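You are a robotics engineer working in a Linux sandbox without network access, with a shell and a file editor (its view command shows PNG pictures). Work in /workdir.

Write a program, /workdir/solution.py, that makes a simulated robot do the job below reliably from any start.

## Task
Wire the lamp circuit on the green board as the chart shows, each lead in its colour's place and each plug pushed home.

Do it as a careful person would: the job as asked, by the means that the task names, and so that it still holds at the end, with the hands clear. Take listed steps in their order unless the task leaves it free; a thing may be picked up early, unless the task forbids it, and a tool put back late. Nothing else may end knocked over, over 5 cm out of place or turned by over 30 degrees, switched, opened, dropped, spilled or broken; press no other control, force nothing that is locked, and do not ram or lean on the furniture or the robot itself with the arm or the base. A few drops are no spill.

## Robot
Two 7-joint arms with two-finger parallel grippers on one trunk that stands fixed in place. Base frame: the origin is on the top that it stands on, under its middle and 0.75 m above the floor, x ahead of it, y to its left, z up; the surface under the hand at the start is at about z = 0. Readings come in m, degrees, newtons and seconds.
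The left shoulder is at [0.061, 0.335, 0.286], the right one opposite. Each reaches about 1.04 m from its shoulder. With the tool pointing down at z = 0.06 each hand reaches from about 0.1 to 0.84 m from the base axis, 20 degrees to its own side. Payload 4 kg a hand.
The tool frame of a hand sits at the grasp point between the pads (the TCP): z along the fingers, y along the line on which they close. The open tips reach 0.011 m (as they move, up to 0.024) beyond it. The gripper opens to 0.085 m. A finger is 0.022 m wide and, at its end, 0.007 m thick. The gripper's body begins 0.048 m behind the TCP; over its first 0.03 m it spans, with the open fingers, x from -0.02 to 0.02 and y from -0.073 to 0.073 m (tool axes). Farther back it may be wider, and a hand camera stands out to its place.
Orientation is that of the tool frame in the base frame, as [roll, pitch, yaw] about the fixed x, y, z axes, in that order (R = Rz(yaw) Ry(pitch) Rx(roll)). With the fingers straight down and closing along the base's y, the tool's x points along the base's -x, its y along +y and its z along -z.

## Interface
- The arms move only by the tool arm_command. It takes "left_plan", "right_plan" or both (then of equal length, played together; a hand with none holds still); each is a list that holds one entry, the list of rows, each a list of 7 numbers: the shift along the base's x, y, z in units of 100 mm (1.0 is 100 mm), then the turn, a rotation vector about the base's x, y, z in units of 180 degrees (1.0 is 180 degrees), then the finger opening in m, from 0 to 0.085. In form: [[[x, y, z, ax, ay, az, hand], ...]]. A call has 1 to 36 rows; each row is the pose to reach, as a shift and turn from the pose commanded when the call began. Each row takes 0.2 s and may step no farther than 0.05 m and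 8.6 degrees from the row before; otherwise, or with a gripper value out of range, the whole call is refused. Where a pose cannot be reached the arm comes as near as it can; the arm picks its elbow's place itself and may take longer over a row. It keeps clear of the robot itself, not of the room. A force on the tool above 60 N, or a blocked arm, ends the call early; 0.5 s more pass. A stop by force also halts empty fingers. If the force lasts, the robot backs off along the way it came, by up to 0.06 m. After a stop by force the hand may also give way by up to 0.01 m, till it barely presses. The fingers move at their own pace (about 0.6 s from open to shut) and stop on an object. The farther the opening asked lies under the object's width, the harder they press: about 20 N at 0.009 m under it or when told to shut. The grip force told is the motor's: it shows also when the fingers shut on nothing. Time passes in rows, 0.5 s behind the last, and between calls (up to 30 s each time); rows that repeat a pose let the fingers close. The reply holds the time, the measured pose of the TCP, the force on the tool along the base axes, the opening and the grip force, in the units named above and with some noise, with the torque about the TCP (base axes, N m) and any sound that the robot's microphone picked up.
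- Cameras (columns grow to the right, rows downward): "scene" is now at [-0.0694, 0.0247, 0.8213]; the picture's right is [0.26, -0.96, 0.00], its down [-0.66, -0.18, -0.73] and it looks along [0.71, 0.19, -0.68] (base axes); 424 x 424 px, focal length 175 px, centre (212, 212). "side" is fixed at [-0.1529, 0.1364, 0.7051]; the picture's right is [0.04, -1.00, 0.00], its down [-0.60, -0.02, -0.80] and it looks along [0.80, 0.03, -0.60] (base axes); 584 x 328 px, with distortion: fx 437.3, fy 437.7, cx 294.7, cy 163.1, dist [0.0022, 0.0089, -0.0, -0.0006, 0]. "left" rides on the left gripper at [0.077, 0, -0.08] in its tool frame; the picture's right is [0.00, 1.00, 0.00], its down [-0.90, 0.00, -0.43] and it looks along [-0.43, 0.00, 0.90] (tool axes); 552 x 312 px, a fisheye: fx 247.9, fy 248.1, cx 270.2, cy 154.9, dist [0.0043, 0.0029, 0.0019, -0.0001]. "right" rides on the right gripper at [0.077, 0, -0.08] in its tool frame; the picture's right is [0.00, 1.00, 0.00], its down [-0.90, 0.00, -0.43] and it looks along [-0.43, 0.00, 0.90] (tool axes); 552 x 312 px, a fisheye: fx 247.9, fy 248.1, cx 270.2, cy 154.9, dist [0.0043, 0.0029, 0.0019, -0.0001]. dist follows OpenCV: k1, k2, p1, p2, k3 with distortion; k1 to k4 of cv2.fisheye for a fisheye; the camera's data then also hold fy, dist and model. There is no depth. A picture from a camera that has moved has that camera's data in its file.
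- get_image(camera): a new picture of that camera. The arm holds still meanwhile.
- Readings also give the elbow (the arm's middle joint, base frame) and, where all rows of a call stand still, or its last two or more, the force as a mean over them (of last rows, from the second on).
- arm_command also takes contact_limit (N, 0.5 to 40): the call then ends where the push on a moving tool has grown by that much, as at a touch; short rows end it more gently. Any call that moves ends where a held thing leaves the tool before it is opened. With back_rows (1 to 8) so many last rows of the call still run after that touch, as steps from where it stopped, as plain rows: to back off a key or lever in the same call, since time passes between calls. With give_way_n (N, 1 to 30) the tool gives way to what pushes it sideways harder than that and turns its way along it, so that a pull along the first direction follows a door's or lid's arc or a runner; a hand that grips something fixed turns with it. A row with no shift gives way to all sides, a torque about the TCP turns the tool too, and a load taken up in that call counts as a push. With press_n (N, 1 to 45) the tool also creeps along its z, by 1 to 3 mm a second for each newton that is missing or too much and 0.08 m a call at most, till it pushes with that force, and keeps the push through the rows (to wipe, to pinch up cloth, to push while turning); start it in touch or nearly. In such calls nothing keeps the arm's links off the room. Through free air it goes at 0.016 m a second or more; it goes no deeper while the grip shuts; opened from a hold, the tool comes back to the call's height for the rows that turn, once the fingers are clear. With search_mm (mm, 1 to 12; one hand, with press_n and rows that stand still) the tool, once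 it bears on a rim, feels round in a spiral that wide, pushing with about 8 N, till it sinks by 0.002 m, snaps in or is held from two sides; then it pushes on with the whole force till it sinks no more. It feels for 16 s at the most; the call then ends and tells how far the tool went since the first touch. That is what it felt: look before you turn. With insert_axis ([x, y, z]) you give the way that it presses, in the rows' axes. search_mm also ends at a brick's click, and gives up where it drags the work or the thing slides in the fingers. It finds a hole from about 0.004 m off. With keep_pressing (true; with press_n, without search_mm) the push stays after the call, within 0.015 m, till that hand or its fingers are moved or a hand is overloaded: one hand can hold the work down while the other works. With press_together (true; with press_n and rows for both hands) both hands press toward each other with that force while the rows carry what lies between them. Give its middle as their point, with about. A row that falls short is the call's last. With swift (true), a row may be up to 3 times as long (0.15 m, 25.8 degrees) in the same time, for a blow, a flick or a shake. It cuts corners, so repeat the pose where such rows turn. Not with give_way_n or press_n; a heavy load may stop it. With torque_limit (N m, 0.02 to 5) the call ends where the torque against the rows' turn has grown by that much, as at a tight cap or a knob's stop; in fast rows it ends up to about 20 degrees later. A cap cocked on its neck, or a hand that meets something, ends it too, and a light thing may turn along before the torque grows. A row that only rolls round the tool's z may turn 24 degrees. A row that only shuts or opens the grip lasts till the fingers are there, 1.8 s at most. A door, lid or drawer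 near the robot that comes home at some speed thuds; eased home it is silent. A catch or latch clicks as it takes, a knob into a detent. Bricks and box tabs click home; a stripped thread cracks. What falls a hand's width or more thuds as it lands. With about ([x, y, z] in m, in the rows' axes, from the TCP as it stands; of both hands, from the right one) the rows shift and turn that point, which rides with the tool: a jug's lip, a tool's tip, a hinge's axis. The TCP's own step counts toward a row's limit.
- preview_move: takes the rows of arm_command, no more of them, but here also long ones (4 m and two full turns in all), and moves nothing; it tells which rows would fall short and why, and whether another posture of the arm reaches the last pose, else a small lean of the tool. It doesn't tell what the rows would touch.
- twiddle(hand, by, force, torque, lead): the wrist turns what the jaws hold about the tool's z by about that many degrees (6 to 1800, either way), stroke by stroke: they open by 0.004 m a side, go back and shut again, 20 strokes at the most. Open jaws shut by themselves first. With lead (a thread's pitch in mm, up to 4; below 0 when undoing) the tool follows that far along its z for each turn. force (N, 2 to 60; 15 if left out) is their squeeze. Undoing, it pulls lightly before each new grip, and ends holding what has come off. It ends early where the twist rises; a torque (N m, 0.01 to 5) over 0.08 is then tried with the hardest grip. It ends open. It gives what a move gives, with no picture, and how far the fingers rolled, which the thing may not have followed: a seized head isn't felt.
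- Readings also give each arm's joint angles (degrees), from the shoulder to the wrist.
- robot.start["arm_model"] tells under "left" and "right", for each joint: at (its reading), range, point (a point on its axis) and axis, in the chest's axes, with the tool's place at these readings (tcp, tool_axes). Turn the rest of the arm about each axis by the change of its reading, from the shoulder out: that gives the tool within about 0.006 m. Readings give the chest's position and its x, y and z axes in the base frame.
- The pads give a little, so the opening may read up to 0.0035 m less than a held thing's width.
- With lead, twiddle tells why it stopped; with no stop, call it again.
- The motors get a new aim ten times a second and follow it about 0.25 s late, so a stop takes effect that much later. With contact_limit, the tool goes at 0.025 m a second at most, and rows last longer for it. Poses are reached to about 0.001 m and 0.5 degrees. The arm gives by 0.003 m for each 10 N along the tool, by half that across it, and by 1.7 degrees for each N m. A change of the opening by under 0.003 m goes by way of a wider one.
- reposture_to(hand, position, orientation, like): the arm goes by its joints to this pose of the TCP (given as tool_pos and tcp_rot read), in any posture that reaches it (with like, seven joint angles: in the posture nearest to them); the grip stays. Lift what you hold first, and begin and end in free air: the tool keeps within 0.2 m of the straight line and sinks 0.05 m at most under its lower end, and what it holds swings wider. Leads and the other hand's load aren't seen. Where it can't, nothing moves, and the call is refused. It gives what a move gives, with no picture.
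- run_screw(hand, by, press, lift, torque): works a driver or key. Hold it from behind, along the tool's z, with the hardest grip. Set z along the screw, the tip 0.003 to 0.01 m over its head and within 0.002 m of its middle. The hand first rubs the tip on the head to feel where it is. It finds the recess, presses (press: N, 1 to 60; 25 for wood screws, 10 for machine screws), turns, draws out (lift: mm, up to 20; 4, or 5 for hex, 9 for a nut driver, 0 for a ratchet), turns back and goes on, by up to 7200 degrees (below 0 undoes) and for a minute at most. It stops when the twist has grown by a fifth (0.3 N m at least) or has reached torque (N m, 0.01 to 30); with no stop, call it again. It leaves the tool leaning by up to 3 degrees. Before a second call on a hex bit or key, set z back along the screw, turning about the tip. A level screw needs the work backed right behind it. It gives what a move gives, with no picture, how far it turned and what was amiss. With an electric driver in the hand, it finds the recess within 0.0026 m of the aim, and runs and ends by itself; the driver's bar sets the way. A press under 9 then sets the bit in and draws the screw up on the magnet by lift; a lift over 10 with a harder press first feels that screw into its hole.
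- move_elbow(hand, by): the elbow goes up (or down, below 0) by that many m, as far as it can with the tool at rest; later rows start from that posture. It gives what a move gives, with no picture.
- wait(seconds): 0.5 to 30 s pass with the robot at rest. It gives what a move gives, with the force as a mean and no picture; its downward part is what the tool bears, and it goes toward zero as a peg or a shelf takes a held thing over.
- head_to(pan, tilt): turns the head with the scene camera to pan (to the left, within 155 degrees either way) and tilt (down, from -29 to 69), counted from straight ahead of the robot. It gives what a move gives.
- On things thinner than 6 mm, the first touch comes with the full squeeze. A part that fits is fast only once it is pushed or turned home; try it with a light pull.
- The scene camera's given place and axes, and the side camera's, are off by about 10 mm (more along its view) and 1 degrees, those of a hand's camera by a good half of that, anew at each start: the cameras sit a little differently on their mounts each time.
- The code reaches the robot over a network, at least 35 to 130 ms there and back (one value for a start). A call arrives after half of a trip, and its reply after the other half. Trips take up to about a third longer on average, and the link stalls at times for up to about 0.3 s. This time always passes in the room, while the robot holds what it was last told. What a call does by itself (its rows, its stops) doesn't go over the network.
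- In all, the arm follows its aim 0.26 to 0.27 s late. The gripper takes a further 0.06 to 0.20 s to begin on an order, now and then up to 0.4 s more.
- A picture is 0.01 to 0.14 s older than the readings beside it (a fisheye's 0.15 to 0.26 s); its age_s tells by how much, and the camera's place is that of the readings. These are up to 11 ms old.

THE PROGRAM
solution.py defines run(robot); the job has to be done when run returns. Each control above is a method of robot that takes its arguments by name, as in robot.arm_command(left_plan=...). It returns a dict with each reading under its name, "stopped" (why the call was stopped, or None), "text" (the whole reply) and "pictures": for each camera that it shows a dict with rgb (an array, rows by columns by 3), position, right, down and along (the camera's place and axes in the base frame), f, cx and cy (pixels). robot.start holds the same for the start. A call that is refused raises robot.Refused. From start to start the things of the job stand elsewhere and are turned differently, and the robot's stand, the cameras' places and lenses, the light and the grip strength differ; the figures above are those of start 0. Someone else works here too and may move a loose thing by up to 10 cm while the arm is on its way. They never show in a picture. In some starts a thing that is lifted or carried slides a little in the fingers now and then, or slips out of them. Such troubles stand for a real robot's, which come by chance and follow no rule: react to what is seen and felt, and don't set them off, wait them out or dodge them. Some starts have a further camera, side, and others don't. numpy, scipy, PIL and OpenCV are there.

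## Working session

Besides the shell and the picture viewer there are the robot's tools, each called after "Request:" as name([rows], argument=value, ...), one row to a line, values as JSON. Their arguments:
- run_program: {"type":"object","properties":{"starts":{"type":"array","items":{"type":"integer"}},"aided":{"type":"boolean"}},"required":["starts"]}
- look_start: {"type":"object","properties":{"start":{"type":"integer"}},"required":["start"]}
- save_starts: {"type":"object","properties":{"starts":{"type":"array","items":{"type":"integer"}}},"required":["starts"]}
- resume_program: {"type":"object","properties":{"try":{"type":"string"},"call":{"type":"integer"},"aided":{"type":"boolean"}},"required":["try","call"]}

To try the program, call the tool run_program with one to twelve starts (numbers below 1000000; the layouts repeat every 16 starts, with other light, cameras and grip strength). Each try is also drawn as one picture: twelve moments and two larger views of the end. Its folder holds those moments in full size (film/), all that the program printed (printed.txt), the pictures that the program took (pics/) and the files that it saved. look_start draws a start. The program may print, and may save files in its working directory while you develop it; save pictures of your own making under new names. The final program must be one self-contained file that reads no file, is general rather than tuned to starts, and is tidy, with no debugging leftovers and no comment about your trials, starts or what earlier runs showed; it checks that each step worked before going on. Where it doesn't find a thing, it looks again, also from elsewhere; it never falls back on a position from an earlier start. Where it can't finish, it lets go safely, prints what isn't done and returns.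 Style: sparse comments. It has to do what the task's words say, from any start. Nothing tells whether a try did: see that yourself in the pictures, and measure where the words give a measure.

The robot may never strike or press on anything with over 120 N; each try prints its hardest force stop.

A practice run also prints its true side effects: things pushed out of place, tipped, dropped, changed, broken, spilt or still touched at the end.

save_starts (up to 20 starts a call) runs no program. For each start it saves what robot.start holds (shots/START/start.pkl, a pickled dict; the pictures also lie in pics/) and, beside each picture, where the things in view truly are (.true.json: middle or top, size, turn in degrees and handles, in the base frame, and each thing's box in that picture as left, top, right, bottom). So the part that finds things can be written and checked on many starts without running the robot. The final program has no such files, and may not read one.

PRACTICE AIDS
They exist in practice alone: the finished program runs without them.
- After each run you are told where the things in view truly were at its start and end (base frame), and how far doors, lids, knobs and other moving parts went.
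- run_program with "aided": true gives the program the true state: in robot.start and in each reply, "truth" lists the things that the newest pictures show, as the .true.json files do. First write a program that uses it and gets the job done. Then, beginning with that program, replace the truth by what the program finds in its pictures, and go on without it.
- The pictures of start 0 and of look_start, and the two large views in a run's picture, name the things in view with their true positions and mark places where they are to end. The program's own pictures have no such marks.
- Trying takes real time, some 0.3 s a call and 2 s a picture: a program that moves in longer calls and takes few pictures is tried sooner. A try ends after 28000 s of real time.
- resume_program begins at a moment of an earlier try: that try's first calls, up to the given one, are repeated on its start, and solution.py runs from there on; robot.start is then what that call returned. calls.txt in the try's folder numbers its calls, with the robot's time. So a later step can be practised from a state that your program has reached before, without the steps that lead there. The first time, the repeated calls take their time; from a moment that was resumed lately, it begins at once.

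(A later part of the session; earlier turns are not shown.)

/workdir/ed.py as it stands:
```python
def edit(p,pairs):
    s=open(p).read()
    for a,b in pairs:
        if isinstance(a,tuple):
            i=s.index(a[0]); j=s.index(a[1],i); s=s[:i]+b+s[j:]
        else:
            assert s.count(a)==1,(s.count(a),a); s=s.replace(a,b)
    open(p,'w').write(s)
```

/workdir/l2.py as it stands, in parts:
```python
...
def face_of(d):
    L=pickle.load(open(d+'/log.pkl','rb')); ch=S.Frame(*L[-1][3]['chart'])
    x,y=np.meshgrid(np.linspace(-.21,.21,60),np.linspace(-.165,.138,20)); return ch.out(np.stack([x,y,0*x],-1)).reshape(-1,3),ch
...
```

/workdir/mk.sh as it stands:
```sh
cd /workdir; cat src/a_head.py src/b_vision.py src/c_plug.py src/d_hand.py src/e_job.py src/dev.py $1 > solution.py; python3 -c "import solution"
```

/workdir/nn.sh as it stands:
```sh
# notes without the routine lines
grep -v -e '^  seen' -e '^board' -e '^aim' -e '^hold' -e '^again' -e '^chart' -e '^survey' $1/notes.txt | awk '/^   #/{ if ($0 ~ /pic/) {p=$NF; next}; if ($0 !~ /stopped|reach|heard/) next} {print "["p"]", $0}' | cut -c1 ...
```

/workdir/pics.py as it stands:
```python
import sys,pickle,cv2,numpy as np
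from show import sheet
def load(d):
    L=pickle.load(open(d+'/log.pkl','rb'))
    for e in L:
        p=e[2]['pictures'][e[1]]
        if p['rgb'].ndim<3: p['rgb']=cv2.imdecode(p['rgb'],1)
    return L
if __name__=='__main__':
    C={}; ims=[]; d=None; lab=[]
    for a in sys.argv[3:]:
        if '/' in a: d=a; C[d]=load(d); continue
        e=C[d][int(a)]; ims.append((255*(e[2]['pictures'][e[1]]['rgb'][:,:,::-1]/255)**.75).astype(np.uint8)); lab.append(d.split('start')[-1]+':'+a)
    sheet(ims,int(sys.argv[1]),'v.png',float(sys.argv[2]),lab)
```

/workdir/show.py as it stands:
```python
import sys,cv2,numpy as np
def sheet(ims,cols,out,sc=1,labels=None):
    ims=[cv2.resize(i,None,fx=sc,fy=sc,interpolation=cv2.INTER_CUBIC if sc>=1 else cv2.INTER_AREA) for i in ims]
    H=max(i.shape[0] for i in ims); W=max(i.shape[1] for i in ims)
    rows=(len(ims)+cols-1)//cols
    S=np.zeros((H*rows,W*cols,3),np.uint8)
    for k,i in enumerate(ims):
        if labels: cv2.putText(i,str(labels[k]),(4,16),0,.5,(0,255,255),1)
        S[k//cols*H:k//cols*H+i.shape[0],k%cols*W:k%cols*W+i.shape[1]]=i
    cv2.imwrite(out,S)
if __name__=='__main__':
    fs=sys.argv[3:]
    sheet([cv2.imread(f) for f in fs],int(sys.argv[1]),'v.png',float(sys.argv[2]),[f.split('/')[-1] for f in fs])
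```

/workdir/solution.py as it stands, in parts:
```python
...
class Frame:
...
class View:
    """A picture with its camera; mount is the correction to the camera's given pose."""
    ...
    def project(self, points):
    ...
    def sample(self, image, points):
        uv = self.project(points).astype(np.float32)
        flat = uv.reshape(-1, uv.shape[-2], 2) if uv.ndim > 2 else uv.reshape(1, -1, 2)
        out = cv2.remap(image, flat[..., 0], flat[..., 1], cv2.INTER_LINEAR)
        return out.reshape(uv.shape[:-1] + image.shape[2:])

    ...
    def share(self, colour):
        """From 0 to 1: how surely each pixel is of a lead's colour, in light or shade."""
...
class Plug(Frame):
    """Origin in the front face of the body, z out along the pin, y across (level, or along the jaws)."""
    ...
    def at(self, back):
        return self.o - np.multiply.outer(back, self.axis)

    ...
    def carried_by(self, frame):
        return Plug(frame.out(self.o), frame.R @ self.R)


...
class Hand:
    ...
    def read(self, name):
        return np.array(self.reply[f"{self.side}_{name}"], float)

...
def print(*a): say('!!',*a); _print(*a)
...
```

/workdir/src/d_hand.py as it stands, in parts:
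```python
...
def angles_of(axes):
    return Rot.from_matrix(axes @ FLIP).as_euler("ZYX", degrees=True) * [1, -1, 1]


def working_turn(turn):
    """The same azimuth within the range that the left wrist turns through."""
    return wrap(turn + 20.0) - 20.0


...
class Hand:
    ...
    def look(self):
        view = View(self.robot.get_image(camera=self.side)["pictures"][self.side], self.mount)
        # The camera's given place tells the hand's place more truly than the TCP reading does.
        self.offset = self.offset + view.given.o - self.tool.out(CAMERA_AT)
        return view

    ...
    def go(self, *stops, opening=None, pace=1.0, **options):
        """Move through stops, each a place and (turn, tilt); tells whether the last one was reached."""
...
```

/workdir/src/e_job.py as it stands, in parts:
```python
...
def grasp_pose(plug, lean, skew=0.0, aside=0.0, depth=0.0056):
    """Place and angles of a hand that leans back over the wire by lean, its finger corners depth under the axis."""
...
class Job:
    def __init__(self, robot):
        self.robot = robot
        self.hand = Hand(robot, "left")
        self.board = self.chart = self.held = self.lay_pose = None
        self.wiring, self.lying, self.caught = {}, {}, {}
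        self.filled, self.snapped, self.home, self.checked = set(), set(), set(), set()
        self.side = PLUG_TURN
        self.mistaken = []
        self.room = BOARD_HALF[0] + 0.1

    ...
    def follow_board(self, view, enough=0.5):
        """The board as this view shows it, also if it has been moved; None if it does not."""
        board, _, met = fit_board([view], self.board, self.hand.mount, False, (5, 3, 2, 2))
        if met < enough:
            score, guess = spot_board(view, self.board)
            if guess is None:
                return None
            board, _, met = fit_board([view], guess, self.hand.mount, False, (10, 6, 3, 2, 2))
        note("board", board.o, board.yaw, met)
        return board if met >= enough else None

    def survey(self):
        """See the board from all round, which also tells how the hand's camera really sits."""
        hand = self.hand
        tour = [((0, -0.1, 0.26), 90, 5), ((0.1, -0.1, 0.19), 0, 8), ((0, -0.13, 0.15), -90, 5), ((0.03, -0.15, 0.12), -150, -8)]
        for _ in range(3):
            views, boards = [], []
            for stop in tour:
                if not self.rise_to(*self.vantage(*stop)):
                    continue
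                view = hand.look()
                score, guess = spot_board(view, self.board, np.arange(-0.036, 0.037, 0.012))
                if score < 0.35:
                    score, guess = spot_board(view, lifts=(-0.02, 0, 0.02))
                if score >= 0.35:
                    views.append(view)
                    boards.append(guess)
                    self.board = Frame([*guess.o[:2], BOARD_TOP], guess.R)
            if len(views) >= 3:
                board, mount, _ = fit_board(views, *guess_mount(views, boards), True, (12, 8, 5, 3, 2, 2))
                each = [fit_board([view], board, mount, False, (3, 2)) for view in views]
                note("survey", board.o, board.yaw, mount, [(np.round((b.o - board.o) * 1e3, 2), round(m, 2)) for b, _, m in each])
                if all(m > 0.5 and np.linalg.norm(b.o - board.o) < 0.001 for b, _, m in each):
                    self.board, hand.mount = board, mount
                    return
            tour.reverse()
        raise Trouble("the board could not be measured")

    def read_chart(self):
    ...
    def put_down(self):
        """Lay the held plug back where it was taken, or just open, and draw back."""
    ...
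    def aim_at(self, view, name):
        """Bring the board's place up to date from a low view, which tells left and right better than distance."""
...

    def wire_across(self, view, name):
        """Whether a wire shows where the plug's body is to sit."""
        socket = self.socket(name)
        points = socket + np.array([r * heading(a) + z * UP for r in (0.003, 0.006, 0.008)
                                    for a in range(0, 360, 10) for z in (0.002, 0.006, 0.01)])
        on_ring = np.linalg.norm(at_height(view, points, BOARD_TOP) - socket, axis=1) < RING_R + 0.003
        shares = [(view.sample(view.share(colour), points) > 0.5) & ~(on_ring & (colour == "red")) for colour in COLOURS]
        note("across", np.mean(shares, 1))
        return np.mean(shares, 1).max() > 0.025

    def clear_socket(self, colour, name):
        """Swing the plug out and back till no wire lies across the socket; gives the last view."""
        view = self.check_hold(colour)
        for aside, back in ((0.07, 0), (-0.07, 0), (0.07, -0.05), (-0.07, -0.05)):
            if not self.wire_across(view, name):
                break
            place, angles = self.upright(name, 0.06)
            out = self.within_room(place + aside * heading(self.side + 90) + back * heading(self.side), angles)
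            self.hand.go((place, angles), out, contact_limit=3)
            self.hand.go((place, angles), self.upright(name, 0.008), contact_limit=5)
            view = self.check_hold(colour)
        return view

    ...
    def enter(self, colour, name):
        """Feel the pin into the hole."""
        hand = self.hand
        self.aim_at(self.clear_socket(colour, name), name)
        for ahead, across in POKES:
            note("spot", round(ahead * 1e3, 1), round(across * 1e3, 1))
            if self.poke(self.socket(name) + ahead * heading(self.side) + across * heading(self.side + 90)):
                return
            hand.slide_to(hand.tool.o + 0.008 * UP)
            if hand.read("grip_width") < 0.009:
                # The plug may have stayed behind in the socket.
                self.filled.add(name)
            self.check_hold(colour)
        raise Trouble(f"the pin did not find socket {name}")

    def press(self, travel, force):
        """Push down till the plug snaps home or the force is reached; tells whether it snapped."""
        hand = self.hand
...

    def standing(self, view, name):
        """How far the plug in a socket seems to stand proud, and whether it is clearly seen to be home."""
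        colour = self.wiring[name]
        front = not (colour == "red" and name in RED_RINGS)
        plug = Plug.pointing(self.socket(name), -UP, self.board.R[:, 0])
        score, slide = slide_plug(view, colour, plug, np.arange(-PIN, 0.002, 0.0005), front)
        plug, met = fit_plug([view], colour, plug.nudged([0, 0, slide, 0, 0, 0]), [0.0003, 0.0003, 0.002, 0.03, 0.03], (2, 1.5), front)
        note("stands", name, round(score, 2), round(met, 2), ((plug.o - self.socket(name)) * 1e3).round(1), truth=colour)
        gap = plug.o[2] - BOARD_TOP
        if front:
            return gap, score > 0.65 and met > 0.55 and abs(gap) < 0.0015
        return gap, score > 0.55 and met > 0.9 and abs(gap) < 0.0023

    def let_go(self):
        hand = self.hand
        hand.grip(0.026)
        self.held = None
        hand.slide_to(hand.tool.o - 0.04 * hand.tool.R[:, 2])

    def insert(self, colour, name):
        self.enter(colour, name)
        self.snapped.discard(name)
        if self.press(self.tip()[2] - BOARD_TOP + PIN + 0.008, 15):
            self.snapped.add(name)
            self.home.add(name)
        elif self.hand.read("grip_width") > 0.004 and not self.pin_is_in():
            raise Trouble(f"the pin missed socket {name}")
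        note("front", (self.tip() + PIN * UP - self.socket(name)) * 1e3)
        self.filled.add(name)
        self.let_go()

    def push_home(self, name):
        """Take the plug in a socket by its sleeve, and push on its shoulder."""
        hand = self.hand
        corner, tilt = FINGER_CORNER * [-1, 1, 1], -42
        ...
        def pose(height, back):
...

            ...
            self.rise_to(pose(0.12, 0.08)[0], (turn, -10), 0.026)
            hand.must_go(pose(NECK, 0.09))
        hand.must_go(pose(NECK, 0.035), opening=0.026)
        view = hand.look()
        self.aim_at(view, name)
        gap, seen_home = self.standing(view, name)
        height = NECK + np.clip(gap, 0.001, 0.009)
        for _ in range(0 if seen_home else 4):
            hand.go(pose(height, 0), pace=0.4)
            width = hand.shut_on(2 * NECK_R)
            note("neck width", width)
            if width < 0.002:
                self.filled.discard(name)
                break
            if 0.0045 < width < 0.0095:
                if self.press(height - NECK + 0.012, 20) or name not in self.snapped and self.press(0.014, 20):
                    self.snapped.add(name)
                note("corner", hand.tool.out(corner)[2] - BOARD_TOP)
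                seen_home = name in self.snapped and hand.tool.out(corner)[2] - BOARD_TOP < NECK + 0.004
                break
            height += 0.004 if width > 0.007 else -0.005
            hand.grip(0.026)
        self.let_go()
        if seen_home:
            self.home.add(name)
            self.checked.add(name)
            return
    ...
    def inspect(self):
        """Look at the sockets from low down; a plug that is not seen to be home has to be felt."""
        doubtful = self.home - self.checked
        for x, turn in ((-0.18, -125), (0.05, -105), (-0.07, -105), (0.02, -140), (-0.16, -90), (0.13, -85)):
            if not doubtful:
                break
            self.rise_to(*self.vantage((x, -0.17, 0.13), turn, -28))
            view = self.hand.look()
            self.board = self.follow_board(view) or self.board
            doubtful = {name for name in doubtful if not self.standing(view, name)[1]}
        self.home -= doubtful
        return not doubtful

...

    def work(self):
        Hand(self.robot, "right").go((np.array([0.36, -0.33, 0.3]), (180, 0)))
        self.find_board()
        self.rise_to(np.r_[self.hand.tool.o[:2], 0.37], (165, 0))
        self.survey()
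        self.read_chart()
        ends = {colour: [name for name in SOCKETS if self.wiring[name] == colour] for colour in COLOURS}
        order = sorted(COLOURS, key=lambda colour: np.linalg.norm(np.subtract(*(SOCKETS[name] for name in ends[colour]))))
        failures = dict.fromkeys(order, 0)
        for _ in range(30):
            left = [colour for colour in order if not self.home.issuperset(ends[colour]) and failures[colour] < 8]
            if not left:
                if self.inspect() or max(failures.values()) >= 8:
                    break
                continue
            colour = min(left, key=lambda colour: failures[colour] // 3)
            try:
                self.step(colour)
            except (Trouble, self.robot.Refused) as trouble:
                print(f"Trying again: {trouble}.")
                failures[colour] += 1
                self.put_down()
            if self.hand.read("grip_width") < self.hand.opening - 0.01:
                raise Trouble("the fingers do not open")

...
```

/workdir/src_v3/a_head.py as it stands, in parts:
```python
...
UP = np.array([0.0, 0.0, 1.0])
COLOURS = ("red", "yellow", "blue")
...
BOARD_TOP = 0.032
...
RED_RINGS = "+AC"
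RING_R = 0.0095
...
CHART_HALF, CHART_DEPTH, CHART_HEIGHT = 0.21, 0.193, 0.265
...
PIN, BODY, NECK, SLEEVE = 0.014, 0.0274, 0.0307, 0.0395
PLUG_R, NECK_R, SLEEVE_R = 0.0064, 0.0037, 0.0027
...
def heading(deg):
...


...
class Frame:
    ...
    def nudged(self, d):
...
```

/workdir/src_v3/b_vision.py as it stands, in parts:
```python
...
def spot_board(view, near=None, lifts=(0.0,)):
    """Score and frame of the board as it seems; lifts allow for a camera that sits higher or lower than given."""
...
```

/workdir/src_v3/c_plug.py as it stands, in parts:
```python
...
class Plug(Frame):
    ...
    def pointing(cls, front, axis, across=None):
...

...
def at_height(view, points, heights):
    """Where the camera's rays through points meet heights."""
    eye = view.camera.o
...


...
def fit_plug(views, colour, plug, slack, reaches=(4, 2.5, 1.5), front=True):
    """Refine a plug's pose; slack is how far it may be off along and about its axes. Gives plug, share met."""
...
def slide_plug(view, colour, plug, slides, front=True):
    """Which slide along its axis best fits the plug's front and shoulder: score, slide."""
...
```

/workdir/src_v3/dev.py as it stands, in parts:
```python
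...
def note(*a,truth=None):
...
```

```bash
cd /workdir && cp -r src src_v4 && cat > src/exp11.py <<'E'

def _run(robot):
    robot.get_image(camera="left")
E
sh mk.sh src/exp11.py
```

```text
(no output)
```

Request:
resume_program(try="031_start171", call=79)

```text
start 171: the program ran to its end; ended at 190 s after 1 calls; force stops 0; side effects: none; picture: runs/032_start171/film.png
truly, at the start (base frame, m): red lead middle [0.741, 0.348, 0.003]; red plug middle [0.579, 0.212, 0.006], turned 143.0 degrees; red plug middle [0.895, 0.491, 0.006], turned -66.0 degrees; yellow lead middle [0.683, 0.291, 0.003]; yellow plug middle [0.554, 0.124, 0.006], turned -90.0 degrees; yellow plug middle [0.81, 0.46, 0.006], turned -99.0 degrees; blue lead middle [0.646, 0.391, 0.003]; blue plug middle [0.519, 0.221, 0.006], turned -122.0 degrees; blue plug middle [0.772, 0.562, 0.006], turned -59.0 degrees; wiring chart middle [0.399, 0.598, 0.133], turned 45.0 degrees; circuit board middle [0.512, 0.42, 0.033], turned 46.0 degrees
truly, at the end (base frame, m): red lead middle [0.632, 0.385, 0.023]; red plug middle [0.575, 0.214, 0.006], turned -29.0 degrees; red plug middle [0.76, 0.46, 0.011], turned 177.0 degrees; yellow lead middle [0.601, 0.391, 0.05]; yellow plug middle [0.573, 0.396, 0.045], turned -95.0 degrees; yellow plug middle [0.603, 0.441, 0.048], turned 165.0 degrees; blue lead middle [0.646, 0.391, 0.003]; blue plug middle [0.519, 0.221, 0.006], turned -135.0 degrees; blue plug middle [0.772, 0.562, 0.006], turned -56.0 degrees; circuit board middle [0.512, 0.42, 0.033], turned 46.0 degrees; slide switch middle [0.484, 0.431, 0.044], slid to 0.0 (shut 0.0, open 0.014); wiring chart middle [0.399, 0.598, 0.133], turned 45.0 degrees
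truly, parts that move: slide switch slides from 0 (shut) to 14 (open) mm: 0 at the start, 0 to 0 on the way, 0 at the end
```

```bash
cd /workdir && sh mk.sh && cat > pinwire.py <<'E'
import glob,re,sys,numpy as np,cv2
import solution as S
from pics import load
from show import sheet
out=[];ims=[];lab=[]
for d in sorted(glob.glob('runs/016*')+glob.glob('runs/022*')+glob.glob('runs/031*')):
    try: N=open(d+'/notes.txt').read().split('\n')
    except: continue
    L=load(d); pic=None; name=col=None
    for l in N:
        if re.match(r'   #\d+ pic',l): pic=int(l.split()[-1])
        if l.startswith('== take'): name=l.split()[-1]; col=l.split()[2]
        if l.startswith('across'):
            n,cam,r,sn=L[pic]
            v=S.View(r['pictures'][cam],sn['mount'])
            tool=S.Frame(*sn['tool']); tool=S.Frame(tool.o+v.given.o-tool.out(S.CAMERA_AT),tool.R)
            plug=S.Plug(*sn['held']).carried_by(tool)
            res=[]
            for c in S.COLOURS:
                sh=v.share(c)
                both=[]
                for side in(-1,1):
                    pts=np.array([[plug.at(b)+side*a*plug.R[:,1] for b in np.arange(-0.016,0.0041,0.001)] for a in (0.0095,0.011,0.0125)])
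                    both.append((v.sample(sh,pts)>0.5).any(1).mean())
                res.append(min(both))
            out.append(max(res))
            if max(res)>0.5:
                print(d,pic,name,col,np.round(res,2),l)
                uv=v.project(plug.o).astype(int); im=r['pictures'][cam]['rgb'][max(0,uv[1]-90):uv[1]+60,uv[0]-100:uv[0]+100,::-1]
                ims.append((255*(im/255)**.75).astype(np.uint8)); lab.append(d.split('start')[-1]+':'+str(pic))
print(len(out),sum(o>.5 for o in out))
sheet(ims[:24],4,'v.png',2.2,lab[:24])
E
python3 pinwire.py
```

```text
runs/022_start44 36 + red [0.67 0.   0.  ] across [0. 0. 0.] 
runs/031_start168 15 B yellow [0. 1. 0.] across [0.     0.0957 0.    ] 
runs/031_start168 16 B yellow [0. 1. 0.] across [0.     0.1173 0.    ] 
runs/031_start168 17 B yellow [0. 1. 0.] across [0.     0.1235 0.    ] 
runs/031_start171 20 C yellow [1. 0. 0.] across [0. 0. 0.] 
199 5
```

View /workdir/v.png

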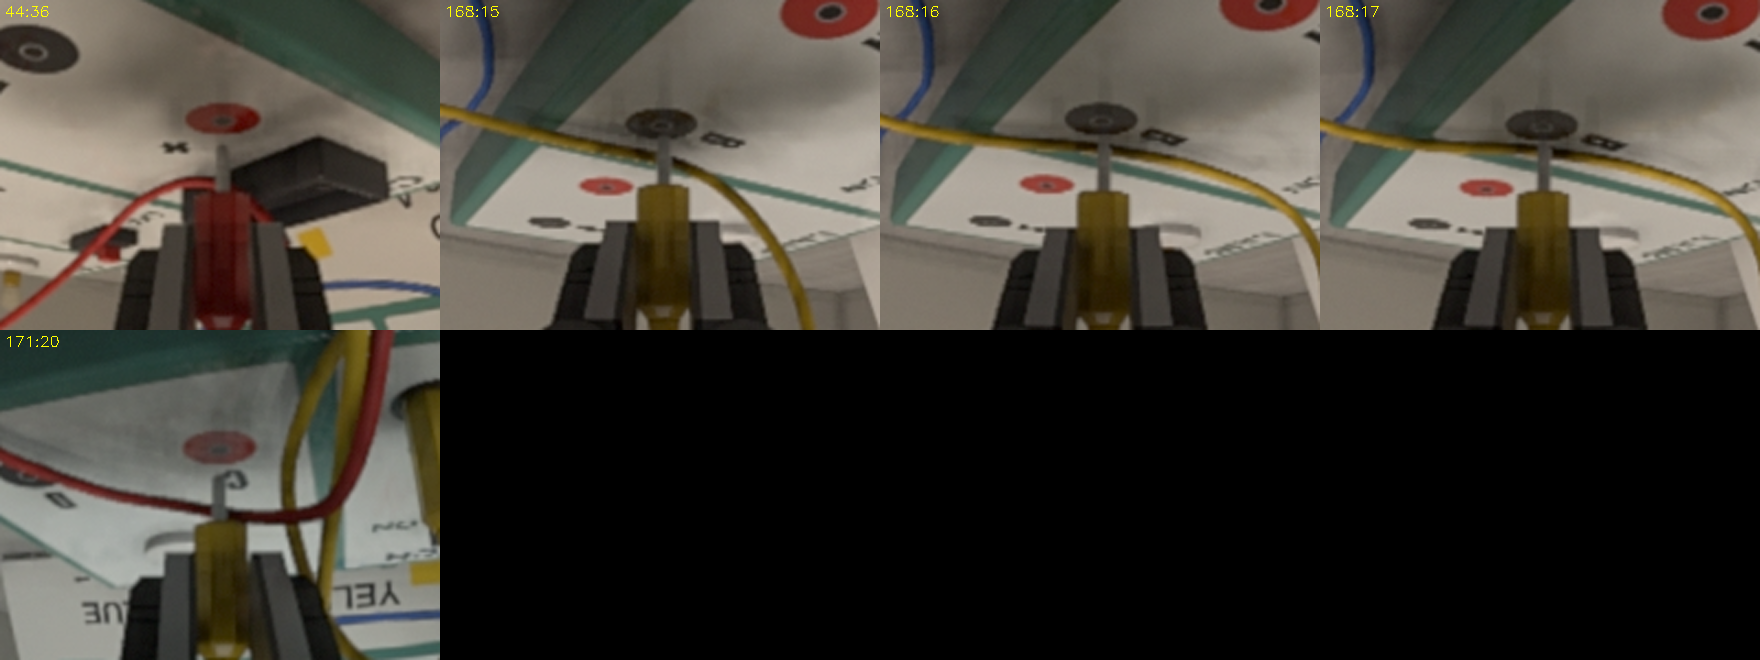

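```bash
cd /workdir && python3 - <<'E'
from ed import edit
edit('src/e_job.py',[
(('    def wire_across(self','    def clear_socket('),'''    def wire_across(self, view, name):
        """Whether a wire shows where the plug's body is to sit, or on both sides of its pin."""
        socket = self.socket(name)
        seat = socket + np.array([r * heading(a) + z * UP for r in (0.003, 0.006, 0.008)
                                  for a in range(0, 360, 10) for z in (0.002, 0.006, 0.01)])
        on_ring = np.linalg.norm(at_height(view, seat, BOARD_TOP) - socket, axis=1) < RING_R + 0.003
        flanks = self.held.carried_by(self.hand.tool).out([[(0, aside, ahead) for ahead in np.linspace(-0.004, 0.016, 21)]
                                                           for aside in (-0.0125, -0.011, 0.011, 0.0125)])
        for colour in COLOURS:
            on_seat, on_flanks = (view.sample(view.share(colour), points) > 0.5 for points in (seat, flanks))
            note("across", colour, np.mean(on_seat & ~(on_ring & (colour == "red"))), on_flanks.any(1))
            if np.mean(on_seat & ~(on_ring & (colour == "red"))) > 0.025 or on_flanks.any(1).all():
                return True
        return False

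'''),
(('    def standing(self','    def let_go('),'''    def standing(self, view, name):
        """How far the plug in a socket seems to stand out, and whether it is clearly "home", "proud" or neither."""
        colour = self.wiring[name]
        front = not (colour == "red" and name in RED_RINGS)
        plug = Plug.pointing(self.socket(name), -UP, self.board.R[:, 0])
        score, slide = slide_plug(view, colour, plug, np.arange(-PIN, 0.002, 0.0005), front)
        plug, met = fit_plug([view], colour, plug.nudged([0, 0, slide, 0, 0, 0]), [0.0003, 0.0003, 0.002, 0.03, 0.03], (2, 1.5), front)
        note("stands", name, round(score, 2), round(met, 2), ((plug.o - self.socket(name)) * 1e3).round(1), truth=colour)
        gap = plug.o[2] - BOARD_TOP
        least_score, least_met, play = (0.65, 0.55, 0.0015) if front else (0.55, 0.9, 0.0023)
        if score > least_score and met > least_met and abs(gap) < play:
            return gap, "home"
        return gap, "proud" if score > least_score - 0.05 and met > 0.9 and gap > play + 0.0007 else None

    def look_at(self, name):
        view = self.hand.look()
        self.aim_at(view, name)
        note("close look")
        return self.standing(view, name)

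'''),
('''            self.snapped.add(name)
            self.home.add(name)
        elif''','''            self.snapped.add(name)
        elif'''),
('''        self.filled.add(name)
        self.let_go()

    def push_home''','''        self.filled.add(name)
        self.let_go()
        if name in self.snapped and self.look_at(name)[1] != "proud":
            self.home.add(name)

    def push_home'''),
(('''        view = hand.look()
        self.aim_at(view, name)
        gap, seen_home''','''            hand.go(pose(height, 0), pace=0.4)'''),'''        gap, state = self.look_at(name)
        height, is_home = NECK + np.clip(gap, 0.001, 0.009), state == "home"
        for _ in range(0 if is_home else 4):
'''),
('seen_home = name in self.snapped and','is_home = name in self.snapped and'),
('''        self.let_go()
        if seen_home:
''','''        self.let_go()
        if is_home and state != "home" and name not in self.redone and self.look_at(name)[1] == "proud":
            self.redone.add(name)
        elif is_home:
'''),
('if not self.standing(view, name)[1]}','if self.standing(view, name)[1] != "home"}'),
('''        self.filled, self.snapped, self.home, self.checked = set(), set(), set(), set()
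''','''        self.filled, self.snapped, self.home, self.checked, self.redone = set(), set(), set(), set(), set()
'''),
('''    def work(self):
''','''    def prepare(self):
'''),
('''        self.read_chart()
        ends =''','''        self.read_chart()

    def work(self):
        self.prepare()
        ends ='''),
('score, guess = spot_board(view, self.board)\n            if guess is None','_, guess = spot_board(view, self.board)\n            if guess is None'),
])
E
cat > mkres.py <<'E'
# build a resume harness: python3 mkres.py runs/X picindex 'python statements on job'
import sys,pickle,numpy as np,re
d,pic,code=sys.argv[1],int(sys.argv[2]),sys.argv[3]
n,cam,r,sn=pickle.load(open(d+'/log.pkl','rb'))[pic]
L=lambda x: None if x is None else [np.asarray(a).tolist() for a in x]
open('src/expr.py','w').write(f'''

def prepare(job):
    h=job.hand; h.mount=np.array({sn['mount'].tolist()}); h.turn=working_turn(angles_of(h.tool.R)[0])
    job.board=Frame(*{L(sn['board'])}); job.chart=Frame(*{L(sn['chart'])})
    h.ridge=job.chart.out([(x, 0.14, 0) for x in np.linspace(-CHART_HALF, CHART_HALF, 22)])
    held={L(sn['held'])}
    if held:
        job.held=Plug(*held); h.opening=0.0; job.side=h.turn
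    job.filled=set({sorted(sn['filled'])}); job.home=set({sorted(sn['home'])}); job.snapped=set(job.home); job.wiring={sn['wiring']}; job.room={float(sn['room'])}
    h.look()
    if held: job.lay_pose=grasp_pose(Plug.pointing(job.board.out([0.1,-0.2,PLUG_R-BOARD_TOP]),job.board.R[:,0]),50)
    try:
        {code}
    except Trouble as t:
        print("Trying again", t); job.put_down()
Job.prepare=prepare
_Hand=Hand.__init__
def _h(s,robot,side):
    robot.start=dict(robot.start); robot.start.setdefault("arm_model",{pickle.load(open('shots/100/start.pkl','rb'))['arm_model']!r}); _Hand(s,robot,side)
Hand.__init__=_h
''')
print('call',n)
E
python3 mkres.py runs/031_start171 20 'job.insert("yellow","C")' && sh mk.sh src/expr.py
```

```text
call 63
```

Request:
resume_program(try="031_start171", call=63)

```text
start 171: the program ran to its end; ended at 531 s after 182 calls; force stops 0; side effects: none; picture: runs/033_start171/film.png
truly, at the start (base frame, m): red lead middle [0.741, 0.348, 0.003]; red plug middle [0.579, 0.212, 0.006], turned 143.0 degrees; red plug middle [0.895, 0.491, 0.006], turned -66.0 degrees; yellow lead middle [0.683, 0.291, 0.003]; yellow plug middle [0.554, 0.124, 0.006], turned -90.0 degrees; yellow plug middle [0.81, 0.46, 0.006], turned -99.0 degrees; blue lead middle [0.646, 0.391, 0.003]; blue plug middle [0.519, 0.221, 0.006], turned -122.0 degrees; blue plug middle [0.772, 0.562, 0.006], turned -59.0 degrees; wiring chart middle [0.399, 0.598, 0.133], turned 45.0 degrees; circuit board middle [0.512, 0.42, 0.033], turned 46.0 degrees
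truly, at the end (base frame, m): red lead middle [0.53, 0.342, 0.084]; red plug middle [0.531, 0.353, 0.045], turned -50.0 degrees; red plug middle [0.427, 0.315, 0.045], turned 62.0 degrees; yellow lead middle [0.583, 0.38, 0.065]; yellow plug middle [0.573, 0.396, 0.045], turned -95.0 degrees; yellow plug middle [0.603, 0.441, 0.045], turned 166.0 degrees; blue lead middle [0.564, 0.371, 0.061]; blue plug middle [0.464, 0.279, 0.045], turned -50.0 degrees; blue plug middle [0.643, 0.481, 0.045], turned 106.0 degrees; slide switch middle [0.484, 0.431, 0.044], slid to 0.0 (shut 0.0, open 0.014); circuit board middle [0.512, 0.42, 0.033], turned 46.0 degrees; wiring chart middle [0.399, 0.598, 0.133], turned 45.0 degrees
truly, parts that move: slide switch slides from 0 (shut) to 14 (open) mm: 0 at the start, 0 to 0 on the way, 0 at the end
All six plugs are home.
```

```bash
cd /workdir && sh nn.sh runs/033_start171 150 | grep -v -e elbow -e 'across.*0.0 \[False False False False' -e '#' | head -90; python3 pics.py 3 1.1 runs/033_start171 1 2 3 4 5 6
```

```text
[1] across red 0.0 [ True  True  True  True] 
[2] across yellow 0.5185 [False False  True  True] 
[3] across red 0.0 [ True  True  True  True] 
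[4] across yellow 0.0741 [ True  True False False] 
[5] spot -0.5 0.0 
[5] poke [ 0.37  0.27 -0.58] [-0.9  0.7  0.7] 
[5] poke [-0.31  0.52 -1.24] [-2.1  0.9  0.4] 
[5] poke [ 0.63 -0.31 -0.03] [-2.4 -0.1 -0.4] 
[5] poke [ 0.33 -0.04 -1.74] [ 0.04 -0.96  2.7 ] 
[5] pressed [-2.74 -1.89 14.37] snap 
[5] front [-0.4407  0.4142  0.7838] 
[6] close look 
[6] stands C 0.53 0.89 [-0.1  0.1  0.6] 
[7] == take red [-0.036 -0.276 -0.026] to A 
[9] measured 1.0 1.0 [0.6851 0.203  0.0069] -0.2622 
[9] grasp (0.0, array([0.6832, 0.222 , 0.0249]), (-84.23908207120726, 50.0), 0.03) False 
[14] spot -0.5 0.0 
[14] poke [-0.61 -0.04 -3.  ] [-0.63  0.17  2.34] 
[14] pressed [-0.8  0.2  1. ] snap 
[14] front [-0.3705  0.4436  0.6902] 
[15] close look 
[15] stands A 0.79 0.97 [-0.1  0.1  1. ] 
[16] == take red [ 0.231 -0.15  -0.026] to + 
[18] measured 1.0 1.0 [0.7787 0.4787 0.0068] 0.4126 
[18] grasp (np.float64(0.3156689685528638), array([0.7617, 0.47  , 0.0249]), (26.970161209850176, 50.0), 0.03) False 
[23] spot -0.5 0.0 
[23] poke [-0.06 -0.05 -3.2 ] [-1.2  0.6 -0.3] 
[23] pressed [-0.2 -0.8 -0.1] snap 
[23] front [-0.1251  0.3371  0.4897] 
[24] close look 
[24] stands + 0.66 1.0 [ 0.3 -0.   1.7] 
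[25] == take blue [ 0.287 -0.086 -0.026] to D 
[27] measured 1.0 0.92 [0.7719 0.5615 0.0073] 0.0026 
[27] grasp (0.5, array([0.7617, 0.5479, 0.0258]), (53.175770256044785, 45.0), 0.03) False 
[29] freed 0.0757 [ 0.02 -0.18 -0.22] 
[33] spot -0.5 0.0 
[33] poke [-0.46 -1.1  -2.72] [-2.63 -1.18  2.13] 
[33] pressed [-3.91 -2.75 13.17] snap 
[33] front [-0.2694 -0.534   0.6144] 
[34] close look 
[34] stands D 0.89 0.96 [0.2 0.1 0.6] 
[35] == take blue [-0.171 -0.157 -0.026] to - 
[37] measured 1.0 0.86 [0.5065 0.1897 0.0064] 0.2545 
[37] grasp (0.0, array([0.5163, 0.2061, 0.0249]), (-120.71060098877379, 50.0), 0.03) False 
[42] spot -0.5 0.0 
[42] poke [-0.43 -0.86 -2.96] [ 0.2 -0.6 -0.5] 
[42] pressed [-0.2 -1.5  0.5] snap 
[42] front [-0.245  -0.4067  1.728 ] 
[43] close look 
[43] stands - 0.84 0.8 [0.1 0.1 0.4] 
[44] stands D 0.2 0.24 [-0.   0.   1.6] 
[44] stands - 0.83 0.98 [0.  0.1 0.4] 
[44] stands A 0.77 0.95 [-0.   0.   0.6] 
[44] stands + 0.48 0.97 [-0.  -0.1  4.3] 
[44] stands C 0.0 0.0 [ 0.  0. 14.] 
[44] stands B 0.57 0.72 [0.1 0.  0.5] 
[45] stands C 0.75 0.91 [-0.   0.   0.8] 
[45] stands D 0.83 0.89 [-0.1  0.   0.9] 
[45] stands B 0.68 0.7 [ 0.   0.  -2.2] 
[45] stands + 0.58 0.68 [-0.  -0.1  1. ] 
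[46] stands B 0.23 0.78 [0.2 0.1 0.6] 
[46] stands + 0.73 0.71 [-0.  -0.1 -1.7] 
[47] stands B 0.24 0.74 [-0.2 -0.1  0.9] 
[47] stands + 0.7 0.79 [-0.   0.  -0.5] 
[48] stands B 0.54 0.59 [0.  0.  0.4] 
[48] stands + 0.59 0.74 [-0.2 -0.2  4.3] 
[49] stands B 0.69 0.74 [-0.   0.1  0.3] 
[49] stands + 0.64 0.79 [ 0.  -0.   0.1] 
[49] == push + 
[50] close look 
[50] stands + 0.67 0.95 [-0.1  0.1  1.9] 
[51] stands D 0.38 0.37 [0.  0.  1.8] 
[51] stands - 0.83 1.0 [-0.1  0.1  0.6] 
[51] stands A 0.76 0.95 [-0.2  0.   0.4] 
[51] stands C 0.0 0.0 [ 0.  0. 14.] 
[51] stands B 0.54 0.74 [0.1 0.  0.6] 
[52] stands C 0.73 0.91 [-0.   0.   0.7] 
[52] stands D 0.83 0.91 [-0.2 -0.   0.8] 
[52] stands B 0.66 0.7 [ 0.   0.  -2.2] 
[53] stands B 0.2 0.7 [0.1 0.1 0.8] 
[54] stands B 0.28 0.61 [-0.3 -0.2  0.9] 
[55] stands B 0.48 0.63 [0.  0.  0.2] 
[56] stands B 0.7 0.76 [-0.1 -0.   0.3] 
[56] !! All six plugs are home.
```

View /workdir/v.png

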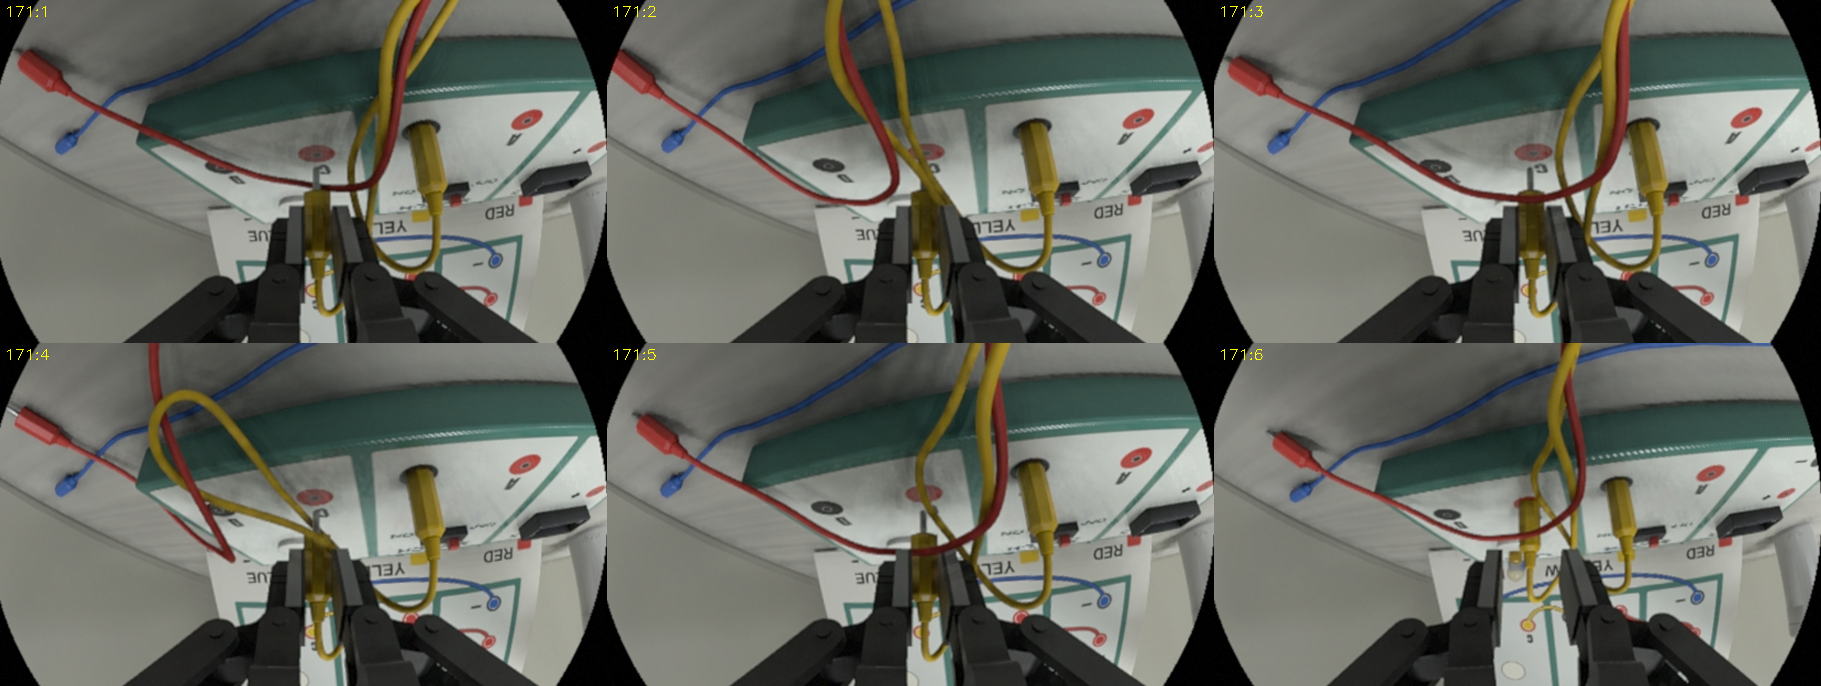

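```bash
cd /workdir && python3 mkres.py runs/031_start171 21 'h.opening=0.026' && sh mk.sh src/expr.py
```

```text
call 73
```

Request:
resume_program(try="031_start171", call=73)

```text
start 171: the program ran to its end; ended at 199 s after 11 calls; force stops 0; side effects: none; picture: runs/034_start171/film.png
truly, at the start (base frame, m): red lead middle [0.741, 0.348, 0.003]; red plug middle [0.579, 0.212, 0.006], turned 143.0 degrees; red plug middle [0.895, 0.491, 0.006], turned -66.0 degrees; yellow lead middle [0.683, 0.291, 0.003]; yellow plug middle [0.554, 0.124, 0.006], turned -90.0 degrees; yellow plug middle [0.81, 0.46, 0.006], turned -99.0 degrees; blue lead middle [0.646, 0.391, 0.003]; blue plug middle [0.519, 0.221, 0.006], turned -122.0 degrees; blue plug middle [0.772, 0.562, 0.006], turned -59.0 degrees; wiring chart middle [0.399, 0.598, 0.133], turned 45.0 degrees; circuit board middle [0.512, 0.42, 0.033], turned 46.0 degrees
truly, at the end (base frame, m): red lead middle [0.633, 0.385, 0.023]; red plug middle [0.576, 0.214, 0.006], turned -29.0 degrees; red plug middle [0.76, 0.46, 0.011], turned 177.0 degrees; yellow lead middle [0.602, 0.39, 0.049]; yellow plug middle [0.573, 0.396, 0.045], turned -95.0 degrees; yellow plug middle [0.603, 0.44, 0.047], turned 167.0 degrees; blue lead middle [0.646, 0.391, 0.003]; blue plug middle [0.519, 0.221, 0.006], turned -135.0 degrees; blue plug middle [0.772, 0.562, 0.006], turned -56.0 degrees; circuit board middle [0.512, 0.42, 0.033], turned 46.0 degrees; slide switch middle [0.484, 0.431, 0.044], slid to 0.0 (shut 0.0, open 0.014); wiring chart middle [0.399, 0.598, 0.133], turned 45.0 degrees
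truly, parts that move: slide switch slides from 0 (shut) to 14 (open) mm: 0 at the start, 0 to 0 on the way, 0 at the end
Traceback (most recent call last):
  File "solution.py", line 1376, in run
    try: _run(Spy(robot))
         ~~~~^^^^^^^^^^^^
  File "solution.py", line 1334, in run
    part()
    ~~~~^^
  File "solution.py", line 1316, in work
    self.step(colour)
    ~~~~~~~~~^^^^^^^^
  File "solution.py", line 1285, in step
    return self.push_home(proud[0])
           ~~~~~~~~~~~~~~^^^^^^^^^^
  File "solution.py", line 1249, in push_home
    self.unplug(name)
    ~~~~~~~~~~~^^^^^^
  File "solution.py", line 1256, in unplug
    spot = self.free_spot(colour, self.socket(name))
  File "solution.py", line 948, in free_spot
    other_end = (ends + [plug.middle for plug in self.lying[colour]] + [self.board.o])[0]
                                                 ~~~~~~~~~~^^^^^^^^
KeyError: 'yellow'
```

```bash
cd /workdir && python3 - <<'E'
from ed import edit
edit('src/e_job.py',[('''        self.wiring, self.lying, self.caught = {}, {}, {}
''','''        self.wiring, self.caught = {}, {}
        self.lying = {colour: [] for colour in COLOURS}
''')])
E
sh mk.sh src/expr.py
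```

```text
(no output)
```

Request:
resume_program(try="031_start171", call=73)

```text
start 171: the program ran to its end; ended at 660 s after 246 calls; force stops 0; side effects: none; picture: runs/035_start171/film.png
truly, at the start (base frame, m): red lead middle [0.741, 0.348, 0.003]; red plug middle [0.579, 0.212, 0.006], turned 143.0 degrees; red plug middle [0.895, 0.491, 0.006], turned -66.0 degrees; yellow lead middle [0.683, 0.291, 0.003]; yellow plug middle [0.554, 0.124, 0.006], turned -90.0 degrees; yellow plug middle [0.81, 0.46, 0.006], turned -99.0 degrees; blue lead middle [0.646, 0.391, 0.003]; blue plug middle [0.519, 0.221, 0.006], turned -122.0 degrees; blue plug middle [0.772, 0.562, 0.006], turned -59.0 degrees; wiring chart middle [0.399, 0.598, 0.133], turned 45.0 degrees; circuit board middle [0.512, 0.42, 0.033], turned 46.0 degrees
truly, at the end (base frame, m): red lead middle [0.519, 0.36, 0.073]; red plug middle [0.426, 0.315, 0.045], turned 130.0 degrees; red plug middle [0.531, 0.353, 0.045], turned 37.0 degrees; yellow lead middle [0.61, 0.395, 0.046]; yellow plug middle [0.573, 0.396, 0.045], turned -94.0 degrees; yellow plug middle [0.603, 0.44, 0.045], turned 121.0 degrees; blue lead middle [0.573, 0.376, 0.088]; blue plug middle [0.464, 0.278, 0.045], turned 176.0 degrees; blue plug middle [0.642, 0.481, 0.045], turned 104.0 degrees; slide switch middle [0.484, 0.431, 0.044], slid to 0.0 (shut 0.0, open 0.014); circuit board middle [0.512, 0.42, 0.033], turned 46.0 degrees; wiring chart middle [0.399, 0.598, 0.133], turned 45.0 degrees
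truly, parts that move: slide switch slides from 0 (shut) to 14 (open) mm: 0 at the start, 0 to 0 on the way, 0 at the end
Trying again: no plug went home in socket C.
All six plugs are home.
```

```bash
cd /workdir && sh nn.sh runs/035_start171 150 | grep -v -e elbow -e 'across.*0.0 \[False False False False' -e '#' | head -70; python3 pics.py 3 1.1 runs/035_start171 1 2 3 4 5 6 7 8 9 10 11 12
```

```text
[0] == push C 
[1] close look 
[1] stands C 0.77 0.91 [0.1 0.3 3.6] 
[1] neck width 0.0076 
[1] pressed [-0.8 -0.4  1.5] snap 
[1] corner 0.0323 
[2] close look 
[2] stands C 0.76 1.0 [0.1 0.2 2.9] 
[2] unplug C [-0.18   -0.2    -0.0256] 
[2] !! Trying again: no plug went home in socket C.
[3] == take yellow [-0.171 -0.191 -0.026] to C 
[5] measured 0.97 0.85 [0.532  0.166  0.0101] 18.9324 
[5] grasp (-0.3, array([0.5293, 0.1768, 0.0373]), (-76.05489390559723, 31.06759044262069), 0.023) True 
[10] across yellow 0.1883 [False False False False] 
[11] across yellow 0.2068 [ True  True False False] 
[12] across yellow 0.0062 [ True  True False False] 
[12] spot -0.5 0.0 
[12] poke [0.36 0.62 0.25] [ 0.  -0.4  1.4] 
[12] poke [0.26 0.42 0.05] [-1.  -1.3  1.4] 
[13] spot -1.8 -0.8 
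[13] poke [-0.08 -0.91 -0.51] [2.3 1.  1.3] 
[13] poke [-0.37 -0.17  0.  ] [0.6 1.3 0.2] 
[14] spot -1.8 0.8 
[14] poke [-0.41  0.52  0.55] [0.  0.1 0.3] 
[14] poke [-0.39  0.07  0.15] [-0.8 -0.2  0. ] 
[14] poke [-0.19 -0.23 -0.05] [ 0.2 -1.2  0.9] 
[15] spot -3.1 0.0 
[15] poke [-0.21 -0.47 -3.5 ] [ 2.33 -1.56  2.76] 
[15] pressed [-0.87 -1.03 13.17] snap 
[15] front [-0.5989  0.673   0.656 ] 
[16] close look 
[16] stands C 0.58 0.93 [0.  0.1 0.9] 
[17] == take red [ 0.256 -0.169 -0.026] to A 
[19] measured 1.0 0.99 [0.8096 0.4822 0.0071] 0.7236 
[19] grasp (0.0, array([0.7915, 0.4758, 0.0249]), (19.536552304111126, 50.0), 0.03) False 
[24] spot -0.5 0.0 
[24] poke [-0.31 -0.26  0.53] [ 0.3 -0.9  0.9] 
[24] poke [-0.21 -0.26  0.43] [0.3 0.1 1. ] 
[25] spot -1.8 -0.8 
[25] poke [-0.07  0.54 -3.08] [0.79 2.03 2.55] 
[25] pressed [ 0.2 -0.5  0.5]  
[25] pin is in True 
[25] front [-0.3984  1.8762  5.4263] 
[25] == push A 
[26] close look 
[26] stands A 0.5 1.0 [0.  0.1 6.1] 
[26] neck width 0.0064 
[26] pressed [-0.4 -0.9  0.4] snap 
[26] corner 0.0327 
[27] close look 
[27] stands A 0.67 0.95 [0.  0.1 1.5] 
[28] == take red [-0.144 -0.207 -0.026] to + 
[30] measured 1.0 0.86 [0.5615 0.1743 0.0064] 0.703 
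[30] grasp (0.0, array([0.5646, 0.1932, 0.0249]), (-99.33882902283487, 50.0), 0.03) False 
[35] spot -0.5 0.0 
[35] poke [-0.67 -0.62 -3.46] [-2.44 -1.36  1.83] 
[35] pressed [-1.2  0.4  0.1] snap 
[35] front [-0.3831  0.0481  0.5796] 
[36] close look 
[36] stands + 0.68 1.0 [-0.2  0.   1.4] 
[37] == take blue [ 0.287 -0.086 -0.026] to D 
[39] measured 1.0 0.91 [0.772  0.5614 0.0067] 0.0221 
[39] grasp (0.5, array([0.7617, 0.5479, 0.0258]), (52.569586758063366, 45.0), 0.03) False 
[41] freed 0.0753 [0.13 0.07 0.08] 
[45] spot -0.5 0.0 
[45] poke [-0.19 -0.06 -2.23] [-2.56  0.47  2.17] 
[45] pressed [-3.57 -0.97 13.07] snap 
[45] front [0.1385 0.5566 0.7907] 
[46] close look 
[46] stands D 0.86 0.96 [0.1 0.1 0.5] 
```

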